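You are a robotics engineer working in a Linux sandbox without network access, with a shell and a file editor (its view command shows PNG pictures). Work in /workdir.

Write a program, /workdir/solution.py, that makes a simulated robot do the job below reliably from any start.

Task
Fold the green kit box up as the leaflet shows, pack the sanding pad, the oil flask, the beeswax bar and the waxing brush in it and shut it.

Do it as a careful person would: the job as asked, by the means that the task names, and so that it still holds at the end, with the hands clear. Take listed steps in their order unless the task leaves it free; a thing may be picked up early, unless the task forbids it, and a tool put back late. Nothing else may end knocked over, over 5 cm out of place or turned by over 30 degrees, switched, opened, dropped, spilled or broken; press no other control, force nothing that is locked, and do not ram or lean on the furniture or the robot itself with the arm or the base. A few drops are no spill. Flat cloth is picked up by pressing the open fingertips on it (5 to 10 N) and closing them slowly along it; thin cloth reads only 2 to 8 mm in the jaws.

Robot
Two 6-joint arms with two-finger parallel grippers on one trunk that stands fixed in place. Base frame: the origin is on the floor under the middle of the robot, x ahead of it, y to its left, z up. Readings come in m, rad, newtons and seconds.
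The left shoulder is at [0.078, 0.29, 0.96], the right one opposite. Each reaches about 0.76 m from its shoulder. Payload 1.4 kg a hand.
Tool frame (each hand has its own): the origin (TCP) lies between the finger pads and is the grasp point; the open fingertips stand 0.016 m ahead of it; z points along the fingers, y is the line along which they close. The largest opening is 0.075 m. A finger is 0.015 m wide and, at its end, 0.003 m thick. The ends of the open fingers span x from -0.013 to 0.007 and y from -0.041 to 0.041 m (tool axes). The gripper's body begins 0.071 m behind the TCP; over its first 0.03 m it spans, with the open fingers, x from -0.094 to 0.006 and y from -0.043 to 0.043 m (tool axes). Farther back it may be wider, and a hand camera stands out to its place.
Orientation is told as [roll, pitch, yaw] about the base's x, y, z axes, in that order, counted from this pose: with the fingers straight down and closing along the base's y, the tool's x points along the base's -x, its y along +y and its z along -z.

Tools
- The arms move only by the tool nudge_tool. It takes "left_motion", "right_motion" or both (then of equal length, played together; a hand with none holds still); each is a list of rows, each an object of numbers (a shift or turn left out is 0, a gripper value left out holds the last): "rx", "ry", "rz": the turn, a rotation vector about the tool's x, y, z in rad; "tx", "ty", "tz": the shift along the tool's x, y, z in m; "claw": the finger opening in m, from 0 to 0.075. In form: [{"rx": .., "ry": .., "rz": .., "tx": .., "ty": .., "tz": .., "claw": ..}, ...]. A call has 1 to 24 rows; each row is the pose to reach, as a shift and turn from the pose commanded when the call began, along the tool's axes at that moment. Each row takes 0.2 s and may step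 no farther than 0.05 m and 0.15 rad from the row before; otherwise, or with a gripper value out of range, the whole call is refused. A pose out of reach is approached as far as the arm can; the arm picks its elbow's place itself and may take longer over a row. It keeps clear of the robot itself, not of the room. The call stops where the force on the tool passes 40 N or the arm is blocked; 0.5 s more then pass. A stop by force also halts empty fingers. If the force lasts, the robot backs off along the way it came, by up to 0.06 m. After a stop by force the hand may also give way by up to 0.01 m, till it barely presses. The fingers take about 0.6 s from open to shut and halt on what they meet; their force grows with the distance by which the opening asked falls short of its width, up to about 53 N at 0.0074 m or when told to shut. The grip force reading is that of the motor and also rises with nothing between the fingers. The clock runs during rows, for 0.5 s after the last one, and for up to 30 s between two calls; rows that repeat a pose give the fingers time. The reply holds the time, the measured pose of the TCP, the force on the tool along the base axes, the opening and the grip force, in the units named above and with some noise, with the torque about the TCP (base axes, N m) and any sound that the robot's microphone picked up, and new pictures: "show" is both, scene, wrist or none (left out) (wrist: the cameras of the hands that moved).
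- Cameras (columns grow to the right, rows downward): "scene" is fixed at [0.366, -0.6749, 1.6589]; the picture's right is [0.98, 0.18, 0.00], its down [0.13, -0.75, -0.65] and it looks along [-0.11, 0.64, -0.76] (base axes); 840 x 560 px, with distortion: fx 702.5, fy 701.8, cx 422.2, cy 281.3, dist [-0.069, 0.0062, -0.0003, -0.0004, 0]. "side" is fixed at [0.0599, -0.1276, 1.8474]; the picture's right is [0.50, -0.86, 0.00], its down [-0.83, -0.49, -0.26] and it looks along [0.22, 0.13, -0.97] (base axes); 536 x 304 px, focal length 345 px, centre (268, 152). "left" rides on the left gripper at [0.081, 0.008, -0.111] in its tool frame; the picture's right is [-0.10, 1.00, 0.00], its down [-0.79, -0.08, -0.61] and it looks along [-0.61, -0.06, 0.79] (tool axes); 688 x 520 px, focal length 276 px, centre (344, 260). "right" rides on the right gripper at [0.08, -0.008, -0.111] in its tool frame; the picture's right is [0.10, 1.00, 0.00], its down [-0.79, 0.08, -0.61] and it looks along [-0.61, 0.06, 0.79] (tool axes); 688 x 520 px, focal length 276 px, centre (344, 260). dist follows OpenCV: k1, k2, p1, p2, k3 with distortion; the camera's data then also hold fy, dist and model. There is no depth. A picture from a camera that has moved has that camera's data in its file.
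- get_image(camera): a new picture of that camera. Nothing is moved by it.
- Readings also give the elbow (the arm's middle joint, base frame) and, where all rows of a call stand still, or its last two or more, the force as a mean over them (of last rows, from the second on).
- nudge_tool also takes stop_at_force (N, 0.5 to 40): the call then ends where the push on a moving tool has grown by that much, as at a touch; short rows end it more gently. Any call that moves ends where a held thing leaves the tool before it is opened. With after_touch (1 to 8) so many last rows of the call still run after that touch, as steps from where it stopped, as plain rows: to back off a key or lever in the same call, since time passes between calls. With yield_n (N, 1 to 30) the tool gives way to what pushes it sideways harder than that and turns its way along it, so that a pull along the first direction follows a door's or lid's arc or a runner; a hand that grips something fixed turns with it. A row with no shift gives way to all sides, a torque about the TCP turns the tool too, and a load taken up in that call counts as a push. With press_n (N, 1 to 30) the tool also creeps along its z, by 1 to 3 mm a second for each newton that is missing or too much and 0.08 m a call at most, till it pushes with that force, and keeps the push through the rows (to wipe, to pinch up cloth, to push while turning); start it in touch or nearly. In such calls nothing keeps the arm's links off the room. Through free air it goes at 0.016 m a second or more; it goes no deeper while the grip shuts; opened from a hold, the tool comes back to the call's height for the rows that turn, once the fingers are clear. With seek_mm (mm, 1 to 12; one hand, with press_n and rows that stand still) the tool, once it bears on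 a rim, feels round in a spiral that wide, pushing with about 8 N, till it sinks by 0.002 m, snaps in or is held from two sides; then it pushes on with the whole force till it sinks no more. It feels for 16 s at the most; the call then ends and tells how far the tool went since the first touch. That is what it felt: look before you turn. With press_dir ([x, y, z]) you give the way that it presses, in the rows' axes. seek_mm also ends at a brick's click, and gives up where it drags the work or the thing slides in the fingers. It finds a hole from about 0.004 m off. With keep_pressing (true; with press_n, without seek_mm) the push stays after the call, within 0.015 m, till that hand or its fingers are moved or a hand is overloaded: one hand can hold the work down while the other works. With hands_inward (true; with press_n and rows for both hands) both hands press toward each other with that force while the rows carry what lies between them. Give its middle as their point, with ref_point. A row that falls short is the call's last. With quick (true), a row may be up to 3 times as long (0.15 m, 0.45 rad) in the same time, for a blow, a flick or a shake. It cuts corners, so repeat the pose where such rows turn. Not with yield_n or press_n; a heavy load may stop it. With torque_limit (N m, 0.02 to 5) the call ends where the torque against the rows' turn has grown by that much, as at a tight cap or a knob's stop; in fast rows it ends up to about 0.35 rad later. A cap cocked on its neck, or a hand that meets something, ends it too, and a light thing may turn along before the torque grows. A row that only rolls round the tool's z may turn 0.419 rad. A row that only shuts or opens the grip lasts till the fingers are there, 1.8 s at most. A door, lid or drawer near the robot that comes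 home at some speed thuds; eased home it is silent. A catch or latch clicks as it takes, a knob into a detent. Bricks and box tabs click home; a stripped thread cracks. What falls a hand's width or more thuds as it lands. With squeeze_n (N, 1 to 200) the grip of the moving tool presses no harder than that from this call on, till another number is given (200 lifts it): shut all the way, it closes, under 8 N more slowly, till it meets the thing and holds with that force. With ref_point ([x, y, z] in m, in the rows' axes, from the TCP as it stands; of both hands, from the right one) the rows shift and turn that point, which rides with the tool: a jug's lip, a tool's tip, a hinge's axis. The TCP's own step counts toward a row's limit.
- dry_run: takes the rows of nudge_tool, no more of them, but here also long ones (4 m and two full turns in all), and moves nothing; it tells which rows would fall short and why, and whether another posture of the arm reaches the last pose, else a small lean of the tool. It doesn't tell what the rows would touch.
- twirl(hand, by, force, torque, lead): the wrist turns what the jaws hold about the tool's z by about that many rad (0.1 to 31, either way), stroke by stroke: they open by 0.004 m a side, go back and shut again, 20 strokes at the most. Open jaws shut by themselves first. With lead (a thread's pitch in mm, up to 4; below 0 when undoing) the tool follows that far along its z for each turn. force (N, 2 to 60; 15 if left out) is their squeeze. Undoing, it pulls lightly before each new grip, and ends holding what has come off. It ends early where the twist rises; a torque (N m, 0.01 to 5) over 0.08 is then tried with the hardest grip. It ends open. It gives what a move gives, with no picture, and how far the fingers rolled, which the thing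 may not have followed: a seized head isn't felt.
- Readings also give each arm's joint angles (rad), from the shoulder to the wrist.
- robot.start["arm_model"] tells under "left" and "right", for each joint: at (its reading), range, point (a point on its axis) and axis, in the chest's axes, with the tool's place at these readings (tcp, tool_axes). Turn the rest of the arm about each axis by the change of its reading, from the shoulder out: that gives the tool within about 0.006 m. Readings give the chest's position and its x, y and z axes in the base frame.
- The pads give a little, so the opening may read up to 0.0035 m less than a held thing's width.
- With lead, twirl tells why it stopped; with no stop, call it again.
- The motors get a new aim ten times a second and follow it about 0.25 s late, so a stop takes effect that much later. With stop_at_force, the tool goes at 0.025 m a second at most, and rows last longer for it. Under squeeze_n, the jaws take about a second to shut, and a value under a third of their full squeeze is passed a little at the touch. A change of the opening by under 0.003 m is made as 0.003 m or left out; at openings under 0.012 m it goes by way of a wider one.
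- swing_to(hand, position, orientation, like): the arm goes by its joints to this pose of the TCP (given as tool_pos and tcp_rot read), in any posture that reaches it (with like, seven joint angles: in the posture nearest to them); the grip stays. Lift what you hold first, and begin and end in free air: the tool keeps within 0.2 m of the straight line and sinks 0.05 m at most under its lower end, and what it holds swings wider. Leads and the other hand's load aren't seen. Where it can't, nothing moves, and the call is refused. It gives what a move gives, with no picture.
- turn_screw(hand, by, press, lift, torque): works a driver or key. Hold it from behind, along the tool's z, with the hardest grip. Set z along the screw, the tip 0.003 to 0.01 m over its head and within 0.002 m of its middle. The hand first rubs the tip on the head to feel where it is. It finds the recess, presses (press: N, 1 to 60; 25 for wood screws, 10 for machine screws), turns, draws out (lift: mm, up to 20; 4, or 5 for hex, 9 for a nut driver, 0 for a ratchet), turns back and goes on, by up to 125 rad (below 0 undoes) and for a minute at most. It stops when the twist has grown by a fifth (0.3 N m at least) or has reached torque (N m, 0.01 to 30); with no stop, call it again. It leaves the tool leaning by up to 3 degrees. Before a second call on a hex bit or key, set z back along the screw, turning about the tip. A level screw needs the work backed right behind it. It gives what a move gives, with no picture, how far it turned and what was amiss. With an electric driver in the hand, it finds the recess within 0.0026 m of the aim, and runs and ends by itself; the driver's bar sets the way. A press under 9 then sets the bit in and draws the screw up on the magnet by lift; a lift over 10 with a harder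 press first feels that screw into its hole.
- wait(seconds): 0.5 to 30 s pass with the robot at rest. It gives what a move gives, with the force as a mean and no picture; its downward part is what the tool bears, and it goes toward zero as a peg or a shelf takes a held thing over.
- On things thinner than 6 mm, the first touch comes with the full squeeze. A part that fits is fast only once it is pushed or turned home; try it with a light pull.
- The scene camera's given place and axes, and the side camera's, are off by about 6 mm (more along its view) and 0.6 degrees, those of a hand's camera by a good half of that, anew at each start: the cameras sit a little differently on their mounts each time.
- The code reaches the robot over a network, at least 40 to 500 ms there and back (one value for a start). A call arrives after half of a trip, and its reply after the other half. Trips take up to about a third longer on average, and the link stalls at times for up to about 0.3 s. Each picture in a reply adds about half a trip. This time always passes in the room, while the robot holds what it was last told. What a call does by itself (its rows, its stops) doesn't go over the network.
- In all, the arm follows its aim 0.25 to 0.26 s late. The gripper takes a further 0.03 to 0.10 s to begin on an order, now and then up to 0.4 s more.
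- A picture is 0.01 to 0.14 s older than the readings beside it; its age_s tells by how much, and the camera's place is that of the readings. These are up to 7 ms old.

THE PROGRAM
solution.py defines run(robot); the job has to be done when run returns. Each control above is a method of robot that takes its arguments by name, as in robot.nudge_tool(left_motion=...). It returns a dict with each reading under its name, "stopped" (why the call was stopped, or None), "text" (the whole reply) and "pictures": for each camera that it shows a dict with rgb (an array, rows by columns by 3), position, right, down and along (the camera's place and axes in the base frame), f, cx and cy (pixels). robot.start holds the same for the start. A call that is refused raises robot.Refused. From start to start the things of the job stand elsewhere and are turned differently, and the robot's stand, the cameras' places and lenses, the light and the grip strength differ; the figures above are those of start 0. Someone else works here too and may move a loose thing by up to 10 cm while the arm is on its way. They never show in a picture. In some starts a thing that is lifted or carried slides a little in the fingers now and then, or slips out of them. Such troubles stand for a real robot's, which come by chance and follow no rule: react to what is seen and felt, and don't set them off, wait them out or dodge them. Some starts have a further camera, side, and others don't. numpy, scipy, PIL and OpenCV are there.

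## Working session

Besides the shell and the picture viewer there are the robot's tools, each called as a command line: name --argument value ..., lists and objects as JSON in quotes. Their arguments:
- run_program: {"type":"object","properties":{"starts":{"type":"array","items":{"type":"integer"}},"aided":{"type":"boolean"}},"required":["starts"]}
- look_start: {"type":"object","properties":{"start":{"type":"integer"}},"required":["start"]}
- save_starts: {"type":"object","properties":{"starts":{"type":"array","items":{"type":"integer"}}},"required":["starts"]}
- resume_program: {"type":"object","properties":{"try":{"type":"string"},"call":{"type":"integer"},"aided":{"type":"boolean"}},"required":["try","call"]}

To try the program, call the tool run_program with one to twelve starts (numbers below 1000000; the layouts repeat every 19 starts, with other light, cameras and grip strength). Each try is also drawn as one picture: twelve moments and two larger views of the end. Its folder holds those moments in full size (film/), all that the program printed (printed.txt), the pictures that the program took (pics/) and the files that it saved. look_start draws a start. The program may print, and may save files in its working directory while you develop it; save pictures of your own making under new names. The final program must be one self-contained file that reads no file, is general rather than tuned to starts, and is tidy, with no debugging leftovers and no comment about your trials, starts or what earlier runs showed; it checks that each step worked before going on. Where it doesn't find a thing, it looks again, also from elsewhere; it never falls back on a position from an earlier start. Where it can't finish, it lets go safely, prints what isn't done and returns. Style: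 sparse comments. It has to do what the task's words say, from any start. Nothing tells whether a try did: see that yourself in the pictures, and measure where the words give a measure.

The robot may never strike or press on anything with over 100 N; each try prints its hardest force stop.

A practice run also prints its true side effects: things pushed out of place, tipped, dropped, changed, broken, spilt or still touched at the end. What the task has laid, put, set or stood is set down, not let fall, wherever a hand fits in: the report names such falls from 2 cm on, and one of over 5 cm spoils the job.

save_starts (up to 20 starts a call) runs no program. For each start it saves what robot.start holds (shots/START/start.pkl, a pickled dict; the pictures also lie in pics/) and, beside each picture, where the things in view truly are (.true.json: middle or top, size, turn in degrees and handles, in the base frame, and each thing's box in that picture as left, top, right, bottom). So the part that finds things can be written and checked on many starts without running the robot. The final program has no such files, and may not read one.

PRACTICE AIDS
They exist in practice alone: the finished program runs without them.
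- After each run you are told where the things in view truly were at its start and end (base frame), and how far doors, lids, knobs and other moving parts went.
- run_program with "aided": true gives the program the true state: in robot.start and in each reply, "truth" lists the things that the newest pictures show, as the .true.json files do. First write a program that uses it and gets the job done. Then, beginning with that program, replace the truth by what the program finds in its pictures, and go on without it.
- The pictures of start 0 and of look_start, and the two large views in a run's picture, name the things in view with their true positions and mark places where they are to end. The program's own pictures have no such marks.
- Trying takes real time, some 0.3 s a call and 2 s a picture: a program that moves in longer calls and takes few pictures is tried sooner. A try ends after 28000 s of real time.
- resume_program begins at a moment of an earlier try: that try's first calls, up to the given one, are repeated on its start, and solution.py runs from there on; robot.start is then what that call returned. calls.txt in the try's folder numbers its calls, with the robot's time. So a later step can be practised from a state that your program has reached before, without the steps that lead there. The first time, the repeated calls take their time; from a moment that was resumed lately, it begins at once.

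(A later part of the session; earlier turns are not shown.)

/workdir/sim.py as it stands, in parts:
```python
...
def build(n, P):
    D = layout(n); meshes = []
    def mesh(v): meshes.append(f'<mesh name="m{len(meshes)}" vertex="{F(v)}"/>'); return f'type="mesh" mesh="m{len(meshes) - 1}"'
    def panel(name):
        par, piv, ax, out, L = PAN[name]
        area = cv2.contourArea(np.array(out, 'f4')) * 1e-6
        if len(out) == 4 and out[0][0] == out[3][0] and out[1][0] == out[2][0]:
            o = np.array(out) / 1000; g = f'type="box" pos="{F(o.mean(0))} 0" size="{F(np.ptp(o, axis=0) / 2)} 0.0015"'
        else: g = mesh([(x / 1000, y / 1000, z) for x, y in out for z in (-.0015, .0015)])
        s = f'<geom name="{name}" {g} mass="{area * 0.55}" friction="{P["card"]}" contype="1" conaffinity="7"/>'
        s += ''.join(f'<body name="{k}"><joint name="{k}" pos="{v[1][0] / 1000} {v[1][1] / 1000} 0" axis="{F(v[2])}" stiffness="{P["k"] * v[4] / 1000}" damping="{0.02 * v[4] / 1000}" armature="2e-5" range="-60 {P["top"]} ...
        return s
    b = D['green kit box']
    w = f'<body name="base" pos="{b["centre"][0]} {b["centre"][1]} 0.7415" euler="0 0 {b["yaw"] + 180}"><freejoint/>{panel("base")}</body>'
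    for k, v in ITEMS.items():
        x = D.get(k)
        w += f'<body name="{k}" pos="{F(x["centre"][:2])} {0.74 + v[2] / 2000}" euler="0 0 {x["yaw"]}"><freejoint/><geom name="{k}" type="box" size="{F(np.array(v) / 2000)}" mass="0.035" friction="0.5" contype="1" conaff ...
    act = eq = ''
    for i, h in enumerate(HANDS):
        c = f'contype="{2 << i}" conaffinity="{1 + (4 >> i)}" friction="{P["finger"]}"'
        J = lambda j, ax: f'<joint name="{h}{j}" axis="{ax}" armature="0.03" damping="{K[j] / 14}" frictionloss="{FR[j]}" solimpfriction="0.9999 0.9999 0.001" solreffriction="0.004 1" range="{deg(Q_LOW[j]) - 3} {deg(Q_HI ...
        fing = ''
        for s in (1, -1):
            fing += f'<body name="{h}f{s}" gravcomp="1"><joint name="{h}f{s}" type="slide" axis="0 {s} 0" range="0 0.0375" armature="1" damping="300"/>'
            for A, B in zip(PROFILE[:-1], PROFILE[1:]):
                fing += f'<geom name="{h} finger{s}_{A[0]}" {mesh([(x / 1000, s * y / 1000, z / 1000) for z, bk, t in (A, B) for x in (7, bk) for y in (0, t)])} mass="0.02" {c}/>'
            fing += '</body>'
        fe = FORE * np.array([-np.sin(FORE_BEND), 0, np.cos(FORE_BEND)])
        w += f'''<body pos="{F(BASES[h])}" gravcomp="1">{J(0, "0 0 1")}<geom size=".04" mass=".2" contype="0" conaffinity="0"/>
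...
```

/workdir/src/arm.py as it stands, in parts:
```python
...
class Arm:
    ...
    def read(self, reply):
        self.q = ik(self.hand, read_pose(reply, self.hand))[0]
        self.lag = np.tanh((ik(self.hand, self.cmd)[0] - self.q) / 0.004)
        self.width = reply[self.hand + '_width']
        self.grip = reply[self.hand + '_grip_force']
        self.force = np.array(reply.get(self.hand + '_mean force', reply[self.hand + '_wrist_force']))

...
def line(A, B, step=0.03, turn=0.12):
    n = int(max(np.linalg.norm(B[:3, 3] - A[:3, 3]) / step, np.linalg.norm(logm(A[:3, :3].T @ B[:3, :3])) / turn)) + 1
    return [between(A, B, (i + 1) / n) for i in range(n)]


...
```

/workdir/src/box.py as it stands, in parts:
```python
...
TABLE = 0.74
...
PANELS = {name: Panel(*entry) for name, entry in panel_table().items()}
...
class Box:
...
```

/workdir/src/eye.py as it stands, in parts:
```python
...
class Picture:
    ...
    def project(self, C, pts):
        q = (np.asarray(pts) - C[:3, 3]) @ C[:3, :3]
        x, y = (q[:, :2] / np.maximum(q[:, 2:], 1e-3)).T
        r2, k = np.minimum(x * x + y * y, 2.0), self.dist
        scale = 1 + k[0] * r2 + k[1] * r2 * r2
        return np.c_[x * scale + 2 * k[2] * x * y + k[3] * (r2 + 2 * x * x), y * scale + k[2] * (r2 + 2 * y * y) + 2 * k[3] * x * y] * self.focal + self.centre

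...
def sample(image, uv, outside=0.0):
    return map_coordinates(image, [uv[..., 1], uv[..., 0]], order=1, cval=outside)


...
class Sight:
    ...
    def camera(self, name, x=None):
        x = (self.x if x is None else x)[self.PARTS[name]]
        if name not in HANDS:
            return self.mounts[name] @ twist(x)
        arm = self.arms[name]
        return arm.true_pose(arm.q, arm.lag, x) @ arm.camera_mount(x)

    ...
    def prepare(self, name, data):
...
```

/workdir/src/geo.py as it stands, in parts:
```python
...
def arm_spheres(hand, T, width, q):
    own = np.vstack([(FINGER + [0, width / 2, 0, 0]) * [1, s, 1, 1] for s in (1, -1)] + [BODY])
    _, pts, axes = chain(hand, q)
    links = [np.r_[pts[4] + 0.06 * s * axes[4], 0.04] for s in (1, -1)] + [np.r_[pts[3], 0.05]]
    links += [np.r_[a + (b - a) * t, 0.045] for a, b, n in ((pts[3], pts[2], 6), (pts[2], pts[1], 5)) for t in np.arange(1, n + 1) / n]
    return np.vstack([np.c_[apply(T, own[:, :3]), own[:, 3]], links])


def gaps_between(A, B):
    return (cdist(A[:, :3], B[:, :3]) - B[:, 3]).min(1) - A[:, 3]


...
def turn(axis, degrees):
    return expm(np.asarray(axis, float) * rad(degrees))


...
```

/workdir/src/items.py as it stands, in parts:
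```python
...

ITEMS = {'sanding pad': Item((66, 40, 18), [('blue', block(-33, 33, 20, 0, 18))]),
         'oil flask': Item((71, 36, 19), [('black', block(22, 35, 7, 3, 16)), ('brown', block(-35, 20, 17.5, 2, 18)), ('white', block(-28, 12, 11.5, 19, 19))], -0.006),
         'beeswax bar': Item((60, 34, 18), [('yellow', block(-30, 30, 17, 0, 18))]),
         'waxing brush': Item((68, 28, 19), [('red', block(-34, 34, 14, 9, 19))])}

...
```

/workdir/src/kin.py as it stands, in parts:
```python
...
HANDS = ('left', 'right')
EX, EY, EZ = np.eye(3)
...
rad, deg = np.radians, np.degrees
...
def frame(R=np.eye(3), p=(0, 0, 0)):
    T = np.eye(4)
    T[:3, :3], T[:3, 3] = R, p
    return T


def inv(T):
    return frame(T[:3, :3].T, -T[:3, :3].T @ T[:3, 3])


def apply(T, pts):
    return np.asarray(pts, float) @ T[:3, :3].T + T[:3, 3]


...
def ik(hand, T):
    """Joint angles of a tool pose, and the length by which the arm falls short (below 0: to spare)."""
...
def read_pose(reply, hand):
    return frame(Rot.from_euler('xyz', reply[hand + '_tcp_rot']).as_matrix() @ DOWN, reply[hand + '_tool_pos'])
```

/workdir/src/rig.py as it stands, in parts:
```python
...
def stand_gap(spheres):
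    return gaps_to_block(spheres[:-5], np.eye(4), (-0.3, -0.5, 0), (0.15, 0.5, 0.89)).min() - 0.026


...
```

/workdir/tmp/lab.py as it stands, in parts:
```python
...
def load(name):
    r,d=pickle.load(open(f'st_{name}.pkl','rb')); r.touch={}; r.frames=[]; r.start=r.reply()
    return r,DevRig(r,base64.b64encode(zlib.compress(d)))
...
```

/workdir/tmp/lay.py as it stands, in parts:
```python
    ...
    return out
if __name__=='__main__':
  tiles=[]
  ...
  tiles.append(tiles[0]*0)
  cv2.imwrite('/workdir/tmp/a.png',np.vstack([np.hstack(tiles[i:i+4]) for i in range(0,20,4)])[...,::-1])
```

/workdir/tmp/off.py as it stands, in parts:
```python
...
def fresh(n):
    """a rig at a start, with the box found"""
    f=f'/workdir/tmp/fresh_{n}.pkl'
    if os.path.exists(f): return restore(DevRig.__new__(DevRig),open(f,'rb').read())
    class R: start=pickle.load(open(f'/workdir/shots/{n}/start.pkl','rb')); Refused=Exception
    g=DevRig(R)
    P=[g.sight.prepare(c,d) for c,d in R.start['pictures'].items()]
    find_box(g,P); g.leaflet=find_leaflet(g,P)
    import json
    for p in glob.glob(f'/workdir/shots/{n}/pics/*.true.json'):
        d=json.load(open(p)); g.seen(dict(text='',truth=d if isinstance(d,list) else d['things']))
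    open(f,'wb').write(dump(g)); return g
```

```bash
cd /workdir; head -c 900 runs/042_start12/calls.txt; echo; ls -la --time-style=full-iso runs/042_start12 | head -20; ls -la --time-style=full-iso runs/042_start12/pics | sed -n '4p;40p;$p'; ls runs/042_start12/pics/*.png | wc -l; grep -c BADEST runs/042*/log.txt; grep -h "fell short" runs/042*/log.txt | sort | uniq -c; cat tmp/blk.py | head -20; ls tmp/*.py | tr '\n' ' '
```

```text
1 4.6 s nudge_tool
2 6.3 s nudge_tool
3 6.4 s get_image
4 6.6 s get_image
5 8.8 s nudge_tool
6 8.8 s get_image
7 12.6 s nudge_tool
8 12.7 s get_image
9 16.4 s nudge_tool
10 16.5 s get_image
11 20.7 s nudge_tool
12 20.8 s get_image
13 22.9 s nudge_tool
14 22.9 s get_image
15 27.1 s nudge_tool
16 31.4 s nudge_tool
17 31.4 s get_image
18 35.0 s nudge_tool
19 35.1 s get_image
20 38.7 s nudge_tool
21 38.8 s get_image
22 42.5 s nudge_tool
23 42.6 s get_image
24 44.8 s nudge_tool
25 44.9 s get_image
26 49.3 s nudge_tool
27 54.5 s nudge_tool
28 59.9 s nudge_tool
29 61.5 s nudge_tool
30 61.5 s get_image
31 62.5 s nudge_tool
32 65.0 s nudge_tool
33 66.1 s nudge_tool
34 67.3 s nudge_tool
35 68.5 s nudge_tool
36 69.7 s nudge_tool
37 70.5 s swing_to
38 71.9 s nudge_tool
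39 72.7 s swing_to
40 78.1 s nudge_tool
41 79.7 s nudge_tool
42 79.8 s get_image
43 79.9 s get_image
44 80.0 s get_image
45 80.1 s g
total 6668
drwxr-xr-x  4 agent agent    4096 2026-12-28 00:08:58.022383790 +0000 .
drwxr-xr-x 60 agent agent    4096 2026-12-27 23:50:09.058434491 +0000 ..
-rw-r--r--  1 agent agent    9833 1970-01-01 00:00:00.000000000 +0000 calls.txt
-rw-r--r--  1 agent agent   40536 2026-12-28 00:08:17.126848391 +0000 ck_backears_439.txt
-rw-r--r--  1 agent agent   41952 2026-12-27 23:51:11.006431709 +0000 ck_cal_26.txt
-rw-r--r--  1 agent agent   43056 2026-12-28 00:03:27.414398637 +0000 ck_frontears_320.txt
-rw-r--r--  1 agent agent   42888 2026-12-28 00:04:07.494396838 +0000 ck_peeled_335.txt
-rw-r--r--  1 agent agent   43036 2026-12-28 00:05:12.690083151 +0000 ck_rolled_371.txt
-rw-r--r--  1 agent agent   42184 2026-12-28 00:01:44.574403256 +0000 ck_sides_275.txt
-rw-r--r--  1 agent agent   40872 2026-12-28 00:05:57.914391879 +0000 ck_tray_387.txt
drwxr-xr-x  2 agent agent    4096 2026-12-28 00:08:56.554383856 +0000 film
-rw-r--r--  1 agent agent 1569554 1970-01-01 00:00:00.000000000 +0000 film.png
-rw-r--r--  1 agent agent 2873309 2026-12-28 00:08:17.127491054 +0000 log.pkl
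-rw-r--r--  1 agent agent   38602 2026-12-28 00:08:17.126848391 +0000 log.txt
drwxr-xr-x  2 agent agent   12288 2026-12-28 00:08:15.243422494 +0000 pics
-rw-r--r--  1 agent agent       0 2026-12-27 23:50:09.614434466 +0000 printed.txt
-rw-r--r--  1 agent agent 1897923 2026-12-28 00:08:17.178385624 +0000 record.pkl
-rw-r--r--  1 agent agent   89560 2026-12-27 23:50:09.071821816 +0000 solution.py
-rw-r--r-- 1 agent agent    196 1970-01-01 00:00:00.000000000 +0000 000_left.json
-rw-r--r-- 1 agent agent    198 1970-01-01 00:00:00.000000000 +0000 055_side.json
-rw-r--r-- 1 agent agent 494166 1970-01-01 00:00:00.000000000 +0000 479_right.png
95
runs/042_start12/log.txt:1
runs/042_start14/log.txt:1
runs/042_start17/log.txt:1
runs/042_start2/log.txt:5
runs/042_start3/log.txt:4
runs/042_start5/log.txt:0
runs/042_start6/log.txt:0
runs/042_start9/log.txt:4
      4 SETBACK the right hand fell short of a pose
exec(open('/workdir/tmp/off.py').read())
import sys
for d in sorted(glob.glob(f'/workdir/runs/{sys.argv[1]}*')):
    rec,_=pickle.load(open(d+'/record.pkl','rb')); prev=None; cmd={}
    for r in rec:
        st=r['reply']['stopped']
        if st and 'blocked' in st:
            m=re.match(r'stopped in row (\d+) \((\w+)',st); k=int(m[1]); h=m[2]
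            rows=r['rows'].get(h)
            T=rows[k-1][0] if rows else cmd[h]; A=read_pose(r['reply'],h); P=read_pose(prev['reply'],h)
            print(d[-7:],r['call'],h,f"row {k}/{len(list(r['rows'].values())[0])}",'' if rows else 'HOLDER','q',deg(ik(h,A)[0]).round(),'cmd-q',deg(ik(h,T)[0]-ik(h,A)[0]),'dp',((T[:3,3]-A[:3,3])*1000).round(),'rot',round(deg(np.linalg.norm(logm(A[:3,:3].T@T[:3,:3]))),1),'moved',round(1000*np.linalg.norm(A[:3,3]-P[:3,3])),r['opt'],r['reply'][h+'_wrist_force'])
        for h in r['rows']: cmd[h]=r['rows'][h][-1][0]
        prev=r
tmp/astr.py tmp/avg.py tmp/b1.py tmp/batch.py tmp/blk.py tmp/blk2.py tmp/cal.py tmp/cover.py tmp/dry.py tmp/e.py tmp/e1.py tmp/ed.py tmp/err.py tmp/fake.py tmp/gap.py tmp/geo.py tmp/hand.py tmp/it0.py tmp/it1.py tmp/it2.py tmp/l0.py tmp/l1.py tmp/lab.py tmp/lay.py tmp/off.py tmp/offcal.py tmp/r1.py tmp/r2.py tmp/rec.py tmp/rect.py tmp/s1.py tmp/s2.py tmp/s3.py tmp/s4.py tmp/s5.py tmp/scan.py tmp/t.py tmp/t1.py tmp/tips.py tmp/top.py tmp/v0.py tmp/v1.py tmp/v2.py 
```

```bash
cd /workdir; export OMP_NUM_THREADS=1 OPENBLAS_NUM_THREADS=1; cat > tmp/fs.py <<'E'
exec(open('/workdir/tmp/off.py').read())
for d in sorted(glob.glob(f'/workdir/runs/{sys.argv[1]}*')):
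    rec,_=pickle.load(open(d+'/record.pkl','rb')); cmd={}; low=[]
    for r in rec:
        m=re.search(r'(\w+) hand out of reach.*?row (\d+).*?short by ([\d.]+) m and ([\d.]+) rad', r['reply']['text'])
        k=int(m[2])-1 if m else -1
        now={**cmd,**{h:v[k][0] for h,v in r['rows'].items()}}
        if len(now)==2:
            S={h:arm_spheres(h,T,r['reply'][h+'_width'],ik(h,T)[0]) for h,T in now.items()}
            A={h:arm_spheres(h,T,r['reply'][h+'_width'],ik(h,T)[0]) for h in HANDS for T in [read_pose(r['reply'],h)]}
            g=gaps_between(S['left'],S['right']).min()
            if m: print(d[-7:],r['call'],m[1],m[3],m[4],'cc %.0f'%(g*1000),'ca %.0f %.0f'%(gaps_between(S['left'],A['right']).min()*1000,gaps_between(A['left'],S['right']).min()*1000),'stand %.0f'%(1000*stand_gap(S[m[1]])),deg(ik(m[1],now[m[1]])[0]).round(), re.search(r'out of reach.*',r['reply']['text'])[0][:150])
            elif not r['reply']['stopped']: low.append((round(g*1000),round(1000*min(gaps_between(S['left'],A['right']).min(),gaps_between(A['left'],S['right']).min()))))
        cmd=now if not r['reply']['stopped'] else {h:read_pose(r['reply'],h) for h in HANDS}
    print(d[-7:],'lowest ok',sorted(low)[:4],'ca',sorted(l[1] for l in low)[:3])
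E
python3 tmp/fs.py 042; grep -h BADEST runs/042*/log.txt | sed -E 's/.*\|\|//' | cut -c1-90; cat tmp/ed.py
```

```text
start12 lowest ok [(8, 11), (8, 13), (10, 10), (10, 13)] ca [-26, -14, -6]
start14 130 right 0.006 0.0 cc 4 ca 15 3 stand 32 [ 69.  55.  64.  32.  27. -48.] out of reach, approached as far as the arm can: row 2 (row 2: the arm would meet the other arm; short by 0.006 m and 0.0 rad)
start14 134 right 0.004 0.0 cc 424 ca 11 420 stand 151 [-12.  13.  98.  69.  -3. -17.] out of reach, approached as far as the arm can: row 1 (row 1: the arm would meet the other arm; short by 0.004 m and 0.0 rad)
start14 169 right 0.006 0.0 cc 93 ca 91 102 stand 3 [ 65.  43.  91.  33. -15. -31.] out of reach, approached as far as the arm can: row 16 (row 16: the arm would meet the robot's body; short by 0.006 m and 0.0 rad)
start14 lowest ok [(-3, -18), (5, 3), (6, 7), (11, 9)] ca [-18, 3, 7]
start17 372 right 0.003 0.0 cc 4 ca 12 3 stand 89 [ 47.  36. 111.  -4. -14. -23.] out of reach, approached as far as the arm can: row 1 (row 1: the arm would meet the other arm; short by 0.003 m and 0.0 rad)
start17 lowest ok [(7, 9), (11, -18), (11, -18), (12, 13)] ca [-18, -18, -10]
_start2 lowest ok [(-6, -1), (-6, 0), (-5, 2), (-2, 5)] ca [-9, -1, 0]
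_start3 154 right 0.015 0.0 cc 9 ca 13 15 stand 96 [ 59.  49.  68.  46.  -3. -20.] out of reach, approached as far as the arm can: row 2 (row 2: the arm would meet the other arm; short by 0.015 m and 0.0 rad)
_start3 156 right 0.012 0.017 cc 13 ca 15 14 stand 101 [ 59.  46.  66.  51.  -3. -20.] out of reach, approached as far as the arm can: row 1 (row 1: the arm would meet the other arm; short by 0.012 m and 0.017 rad)
_start3 lowest ok [(-1, 2), (-1, 2), (-1, 3), (2, 2)] ca [-2, -1, -1]
_start5 159 right 0.006 0.0 cc 17 ca 19 22 stand 41 [ 62.  46.  65.  50. -31. -52.] out of reach, approached as far as the arm can: row 2 (row 2: the arm would meet the other arm; short by 0.006 m and 0.0 rad)
_start5 lowest ok [(14, 16), (15, 16), (17, 24), (19, 28)] ca [5, 7, 8]
_start6 lowest ok [(-13, -9), (-12, -9), (-11, -13), (-11, -9)] ca [-13, -12, -9]
_start9 lowest ok [(19, 17), (29, -5), (29, 29), (35, 2)] ca [-5, 2, 2]
 margin 0 pose [-16.    1.4] -0.6 wt:45/89 iw:112/91 lbe:-0/-10 rbe:0/-16 BADEST
 margin 1 pose [-14.5   1.6] 0.1 lfe:-0/-17 lbe:-0/-17 rfe:87/6 rbe:0/-4 BADEST
 margin 0 pose [-11.3 -14.6] 4.9 ls:86/81 lfe:-12/-39 lbe:0/-32 BADEST
 margin 5 pose [-10.6  -0.2] 0.1 rs:90/82 rfe:-7/-34 rbe:0/-33 BADEST
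 margin 1 pose [-10.8   0. ] 0.1 rfe:72/86 rbe:0/-33 BADEST
 margin 0 pose [-10.5   0.1] 0.2 lfe:78/87 rbe:0/-33 BADEST
 margin 1 pose [-10.4  -0.2] -0.8 fw:-2/6 iw:54/37 ls:89/80 rs:89/82 rfe:90/86 rbe:0/-33 B
 margin 1 pose [-10.8   0.2] 0.0 wt:20/88 iw:112/91 rbe:0/-33 BADEST
 margin 35 pose [-13.2  -3.5] 0.2 wt:-0/7 iw:8/0 rbe:0/-9 BADEST
 margin 30 pose [-13.3  -3.1] 0.2 wt:0/8 iw:15/5 rbe:0/-9 BADEST
 margin 29 pose [-13.3  -2.8] 0.3 wt:0/8 iw:20/11 rbe:0/-9 BADEST
 margin 0 pose [-24.1  -9.7] -3.6 lbe:90/63 BADEST
 margin 1 pose [-8.3 -4.7] 0.6 rfe:108/1 BADEST
 margin 0 pose [-8.2 -3.8] 0.1 fw:45/52 wt:85/29 iw:15/72 BADEST
 margin 2 pose [-7.8 -4.2] 0.4 fw:0/53 wt:45/25 BADEST
 margin 0 pose [-7.9 -3.8] 0.5 fw:45/53 wt:43/21 iw:53/72 ls:89/81 rs:88/81 BADEST
def sub(f,a,b,n=1):
    f='/workdir/'+f; s=open(f).read(); assert a in s,(f,a); open(f,'w').write(s.replace(a,b) if n==0 else s.replace(a,b,n))
def cut(f,a,b,new):
    f='/workdir/'+f; s=open(f).read(); i=s.index(a); j=s.index(b,i) if b else len(s); open(f,'w').write(s[:i]+new+s[j:])
```

```bash
cd /workdir; export OMP_NUM_THREADS=1 OPENBLAS_NUM_THREADS=1; cat tmp/lay.py | head -20; cat tmp/it2.py; cat > tmp/map.py <<'E'
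exec(open('/workdir/tmp/off.py').read())
import json
XE=[0.165, .215, .18, .32, .245, .215, .26, .2, .175, .185, .275, .275, .225, .215, .19, .268, .22, .315, .185]
def truth(n):
    D={}
    for f in glob.glob(f'/workdir/shots/{n}/pics/*.true.json'):
        for x in json.load(open(f))['things']: D[x['name']]=x
    return D
S=290
def px(p): p=np.atleast_2d(p); return np.int32(np.c_[(0.72-p[:,1])*S,(0.86-p[:,0])*S])
def draw(n,extra=None):
    D=truth(n); im=np.full((int(.74*S),int(1.2*S),3),235,'u1'); cv2.line(im,tuple(px([XE[n],1])[0]),tuple(px([XE[n],-1])[0]),(0,0,0))
    for x in (.3,.4,.5,.6): cv2.line(im,tuple(px([x,1])[0]),tuple(px([x,-1])[0]),(210,210,210))
    for y in (-.3,0,.3): cv2.line(im,tuple(px([0,y])[0]),tuple(px([1,y])[0]),(210,210,210))
    b=D['green kit box']; B=Box(frame(turn(EZ,b['yaw']+180),(*b['centre'][:2],TABLE)))
    for k,F in B.frames.items(): cv2.fillPoly(im,[px(apply(F,PANELS[k].outline))],(60,170,80) if k!='base' else (30,110,40))
    for k,x in D.items():
        if k.startswith('green') or 'size' not in x or 'centre' not in x: continue
        s=np.array(x['size'])/2; P=apply(frame(turn(EZ,x.get('yaw',0)),x['centre']),[(-s[0],-s[1],0),(s[0],-s[1],0),(s[0],s[1],0),(-s[0],s[1],0)])
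        col={'sanding pad':(200,80,0),'oil flask':(20,60,120),'beeswax bar':(0,200,230),'waxing brush':(0,0,220)}.get(k)
        cv2.fillPoly(im,[px(P)],col) if col else cv2.polylines(im,[px(P)],True,(90,90,90))
    if extra is not None:
        for k,F in extra.frames.items(): cv2.polylines(im,[px(apply(F,PANELS[k].outline))],True,(200,0,200))
    cv2.putText(im,str(n),(3,14),0,.5,(0,0,0)); im[-1]=0; im[:,-1]=0; return im
def sheet(T):
    while len(T)%4: T.append(T[0]*0)
    cv2.imwrite('/workdir/tmp/a.png',np.vstack([np.hstack(T[i:i+4]) for i in range(0,len(T),4)]))
if __name__=='__main__' and 'map' in sys.argv[0]: sheet([draw(n) for n in range(19)]); print({k:v.get('size') for k,v in truth(2).items() if not k.startswith('green')})
E
python3 tmp/map.py
```

```text
exec(open('/workdir/tmp/off.py').read())
import json
XE=[0.165, .215, .18, .32, .245, .215, .26, .2, .175, .185, .275, .275, .225, .215, .19, .268, .22, .315, .185]
def truth(n):
    out={}
    for p in glob.glob(f'/workdir/shots/{n}/pics/*.true.json'):
        d=json.load(open(p))
        for x in (d if isinstance(d,list) else d['things']): out[x['name']]=x
    return out
if __name__=='__main__':
  tiles=[]
  for n in range(19):
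    g=fresh(n); st=pickle.load(open(f'/workdir/shots/{n}/start.pkl','rb'))
    P=g.sight.prepare('scene',st['pictures']['scene']); C=g.sight.camera('scene')
    c=0.0028; xs=np.arange(0.85,0.1,-c); ys=np.arange(0.62,-0.5,-c)
    grid=np.stack(np.meshgrid(xs,ys,[TABLE],indexing='ij'),-1).reshape(-1,3); uv=P.project(C,grid).reshape(len(xs),len(ys),2)
    im=np.uint8(np.stack([sample(P.rgb[...,i],uv) for i in range(3)],-1)).copy()
    px=lambda p:(int((0.62-p[1])/c),int((0.85-p[0])/c))
    for h in HANDS: cv2.circle(im,px((0.1,BASES[h][1])),4,(255,255,0),-1)
    cv2.putText(im,str(n),(4,20),0,0.7,(255,0,0),2); tiles.append(im)
exec(open('/workdir/tmp/lay.py').read().split("if __name__")[0])
res={}; t0=time.time()
for n in range(19):
    g=fresh(n); st=pickle.load(open(f'/workdir/shots/{n}/start.pkl','rb')); t=truth(n); line_=[]
    for cam in st['pictures']:
        P=g.sight.prepare(cam,st['pictures'][cam]); C=g.sight.camera(cam)
        f=spot_items(g.sight,P,ITEMS)
        for k in ITEMS:
            vis=k in t and sample(P.clear,P.project(C,apply(frame(turn(EZ,t[k]['yaw']),t[k]['centre']),block(-33,33,18,0,0)))).min()>0.9
            if k in f and k in t:
                e=(f[k][2][:2,3]-t[k]['centre'][:2])*1000; y=deg(np.arctan2(f[k][2][1,0],f[k][2][0,0]))-t[k]['yaw']; y=(y+180)%360-180 if 'flask' in k else (y+90)%180-90
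                if np.linalg.norm(e)>25 or abs(y)>12: line_.append(f'BAD {cam} {k[:3]} {f[k][0]:.2f} {e} {y:.0f}')
                else: res.setdefault((k,cam if cam not in HANDS else 'hand'),[]).append((f[k][0],*e,y))
            elif vis: line_.append(f'miss {cam} {k[:3]}')
    print(n,*line_,sep=' | ') if line_ else 0
np.set_printoptions(precision=2)
for k,v in sorted(res.items()): v=np.array(v); print(k,len(v),'fit',np.percentile(v[:,0],[0,20,50]),'mean',v[:,1:].mean(0),'sd',v[:,1:].std(0))
print(time.time()-t0)
{'sanding pad': [0.066, 0.04, 0.018], 'oil flask': [0.071, 0.036, 0.019], 'beeswax bar': [0.06, 0.034, 0.018], 'waxing brush': [0.068, 0.028, 0.019]}
```

View /workdir/tmp/a.png

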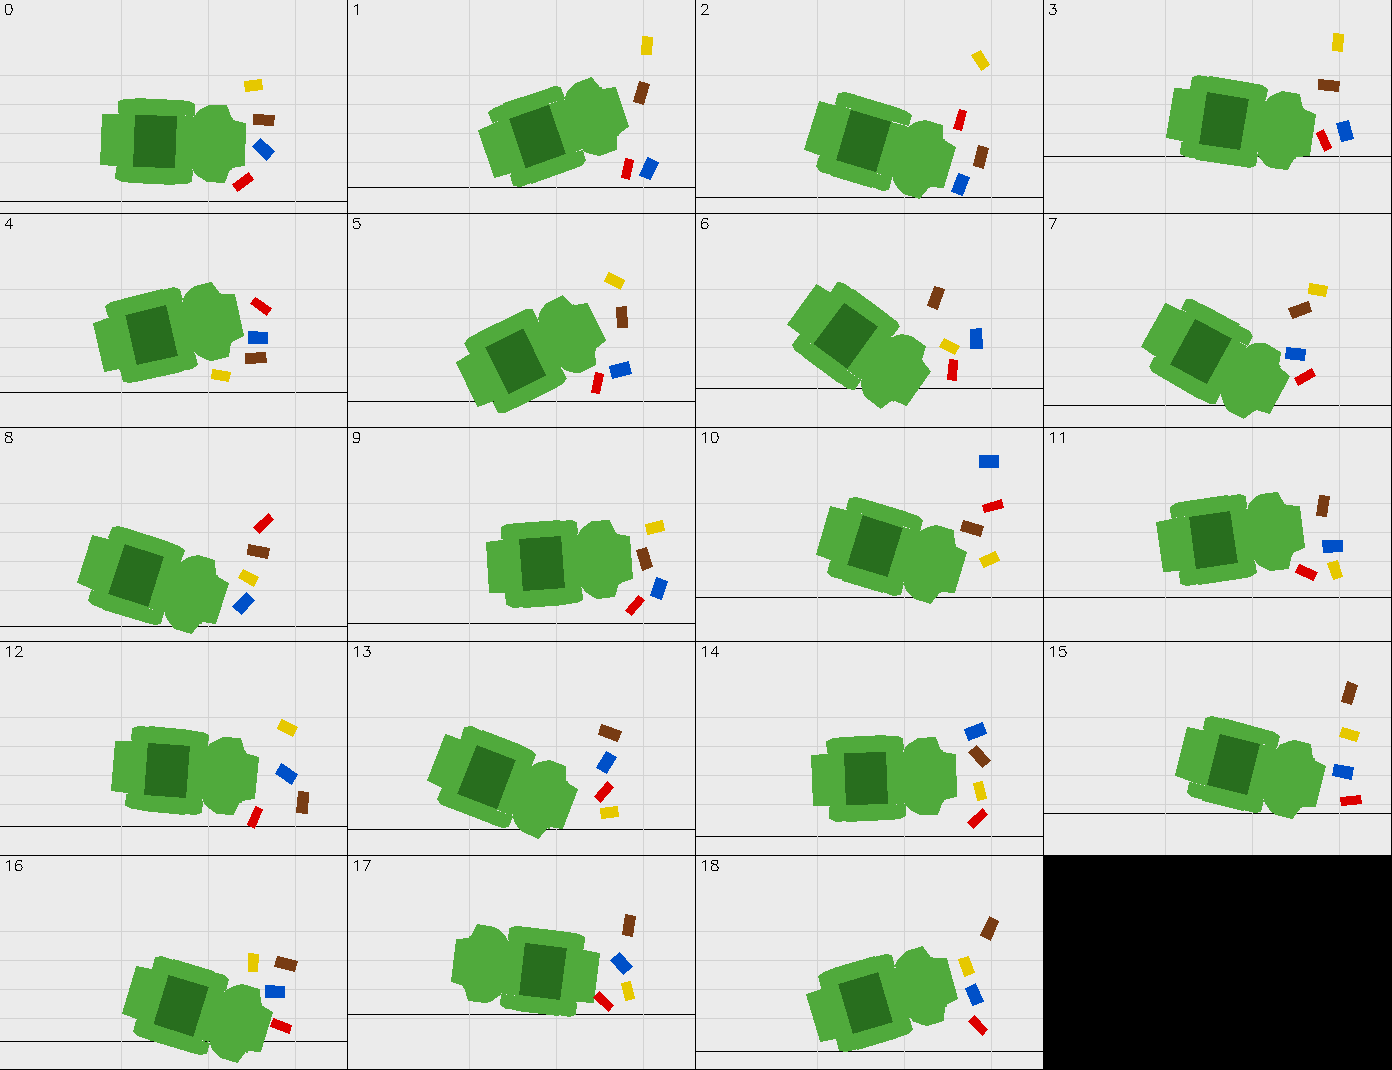

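```bash
cd /workdir; export OMP_NUM_THREADS=1 OPENBLAS_NUM_THREADS=1; sed -i 's/c=0.0028; xs=np.arange(0.85,0.1,-c); ys=np.arange(0.62,-0.5,-c)/c=0.0042; xs=np.arange(0.9,0.1,-c); ys=np.arange(0.8,-0.66,-c)/; s/(0.62-p\[1\])/(0.8-p[1])/; s/(0.85-p\[0\])/(0.9-p[0])/' tmp/lay.py; tail -4 tmp/lay.py; python3 tmp/lay.py; ls -t tmp/*.png | head -3
```

```text
    for h in HANDS: cv2.circle(im,px((0.1,BASES[h][1])),4,(255,255,0),-1)
    cv2.putText(im,str(n),(4,20),0,0.7,(255,0,0),2); tiles.append(im)
  tiles.append(tiles[0]*0)
  cv2.imwrite('/workdir/tmp/a.png',np.vstack([np.hstack(tiles[i:i+4]) for i in range(0,20,4)])[...,::-1])
tmp/a.png
tmp/m4.png
tmp/m3.png
```

View /workdir/tmp/a.png

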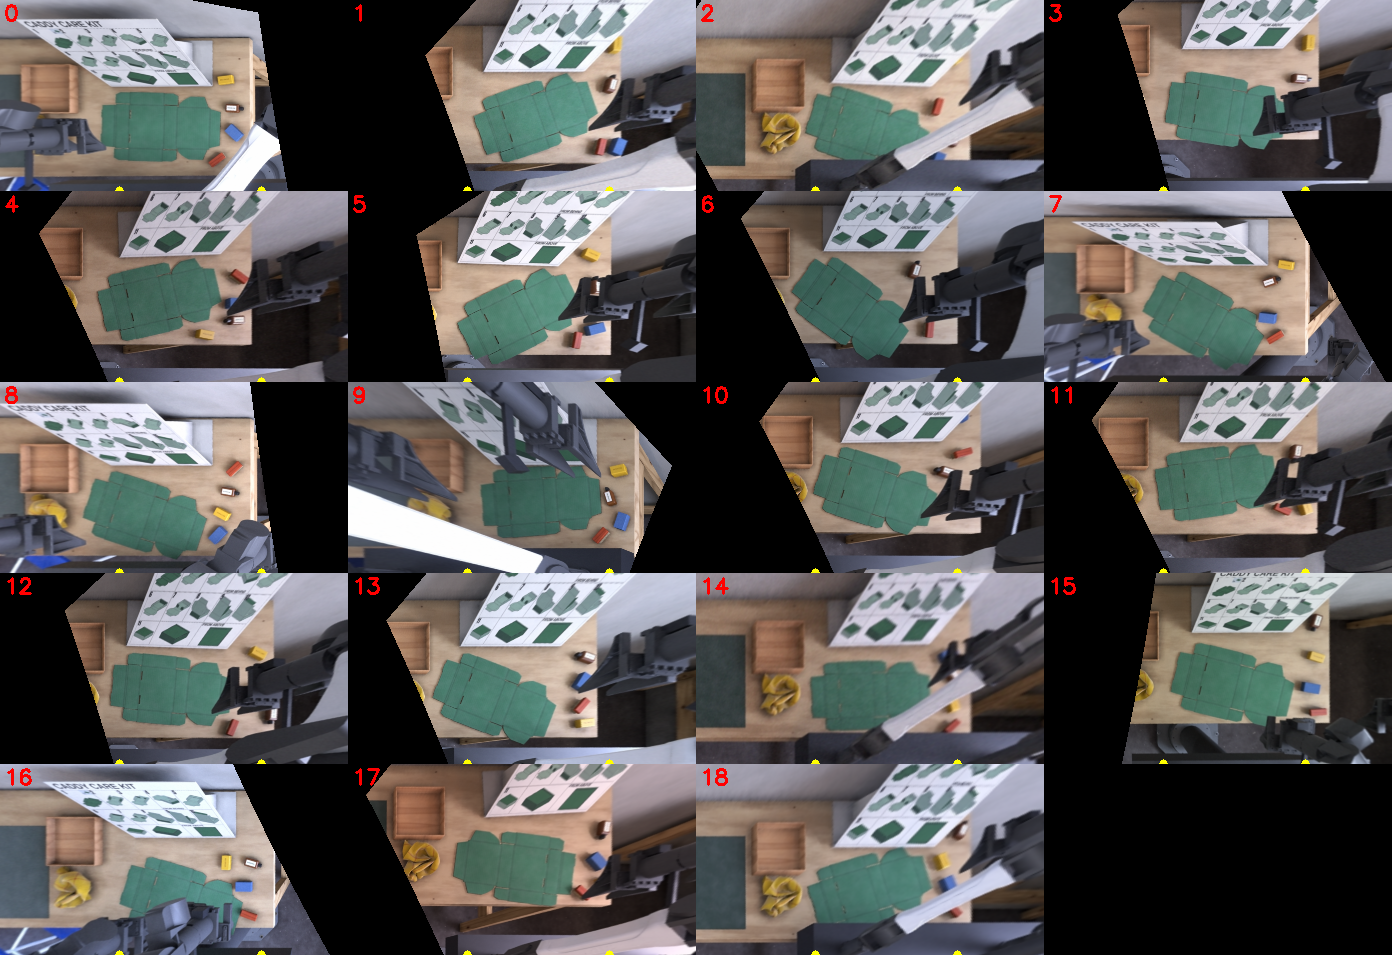

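```bash
cd /workdir; export OMP_NUM_THREADS=1 OPENBLAS_NUM_THREADS=1; cat > tmp/lay2.py <<'E'
exec(open('/workdir/tmp/lay.py').read().split("if __name__")[0])
tiles=[]
for n in range(19):
    g=fresh(n); st=pickle.load(open(f'/workdir/shots/{n}/start.pkl','rb'))
    L=g.leaflet; yaw=deg(np.arctan2(L[1,1],L[0,1]))-90; F=frame(turn(EZ,yaw),L[:3,3]); t=truth(n)
    it=np.array([apply(inv(F),t[k]['centre']) for k in ITEMS]); B=Box(frame(turn(EZ,t['green kit box']['yaw']+180),(*t['green kit box']['centre'][:2],TABLE)))
    o=np.vstack([apply(inv(F)@G,PANELS[k].outline) for k,G in B.frames.items()])
    print(n,(L[:2,3]*1000).round(),round(yaw),'xe',round((XE[n]-L[0,3])*1000),'items',(it.min(0)[:2]*1000).round(),(it.max(0)[:2]*1000).round(),'blank',(o.min(0)[:2]*1000).round(),(o.max(0)[:2]*1000).round())
    P=g.sight.prepare('scene',st['pictures']['scene']); C=g.sight.camera('scene')
    c=0.004; xs=np.arange(0.25,-0.45,-c); ys=np.arange(0.6,-0.55,-c)
    grid=apply(F,np.stack(np.meshgrid(xs,ys,[0],indexing='ij'),-1).reshape(-1,3)); uv=P.project(C,grid).reshape(len(xs),len(ys),2)
    im=np.uint8(np.stack([sample(P.rgb[...,i],uv) for i in range(3)],-1)).copy()
    px=lambda p:(int((0.6-p[1])/c),int((0.25-p[0])/c))
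    cv2.rectangle(im,px((0,0.32)),px((-0.38,-0.4)),(0,255,255)); cv2.putText(im,str(n),(4,20),0,0.7,(255,0,0),2); tiles.append(im)
tiles.append(tiles[0]*0)
cv2.imwrite('/workdir/tmp/a.png',np.vstack([np.hstack(tiles[i:i+5]) for i in range(0,20,5)])[...,::-1])
E
python3 tmp/lay2.py
```

```text
0 [535. 123.] 0 xe -370 items [-302. -313.] [  30. -242.] blank [-310. -250.] [-16. 250.]
1 [601.  18.] 0 xe -386 items [-324. -336.] [ 101. -261.] blank [-383. -267.] [ -9. 252.]
2 [543.  21.] -2 xe -363 items [-313. -291.] [ 118. -215.] blank [-365. -202.] [ -8. 317.]
3 [694.  11.] 1 xe -374 items [-323. -324.] [  13. -251.] blank [-423. -224.] [-91. 291.]
4 [628.  86.] 1 xe -383 items [-327. -263.] [ -91. -121.] blank [-347. -202.] [ -5. 315.]
5 [589. 128.] -2 xe -374 items [-304. -356.] [  51. -280.] blank [-415. -301.] [ -6. 210.]
6 [648.  52.] 0 xe -388 items [-326. -299.] [ -77. -160.] blank [-457. -141.] [-24. 352.]
7 [587.  97.] -1 xe -387 items [-284. -321.] [  16. -248.] blank [-433. -228.] [-24. 283.]
8 [551. 122.] 0 xe -376 items [-296. -311.] [ -20. -242.] blank [-400. -188.] [-30. 331.]
9 [553. -35.] -1 xe -368 items [-302. -322.] [ -31. -239.] blank [-315. -230.] [-10. 277.]
10 [650. -23.] 1 xe -375 items [-248. -280.] [  91. -206.] blank [-396. -187.] [-25. 333.]
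11 [649.  20.] 0 xe -374 items [-287. -304.] [ -58. -205.] blank [-331. -199.] [-10. 313.]
12 [588.  59.] -2 xe -363 items [-325. -393.] [ -12. -230.] blank [-322. -234.] [-26. 269.]
13 [592. 119.] 0 xe -377 items [-320. -302.] [ -46. -281.] blank [-408. -192.] [-25. 327.]
14 [595.  32.] 2 xe -405 items [-353. -285.] [ -53. -272.] blank [-347. -201.] [-58. 294.]
15 [651. -31.] -1 xe -383 items [-331. -314.] [  38. -285.] blank [-398. -223.] [-51. 295.]
16 [592.  27.] -1 xe -372 items [-313. -295.] [ -97. -182.] blank [-443. -252.] [-81. 267.]
17 [688.   9.] 3 xe -373 items [-339. -254.] [ -82. -153.] blank [-384. -146.] [-52. 369.]
18 [551.   9.] 0 xe -366 items [-275. -302.] [  59. -222.] blank [-366. -191.] [ -5. 328.]
```

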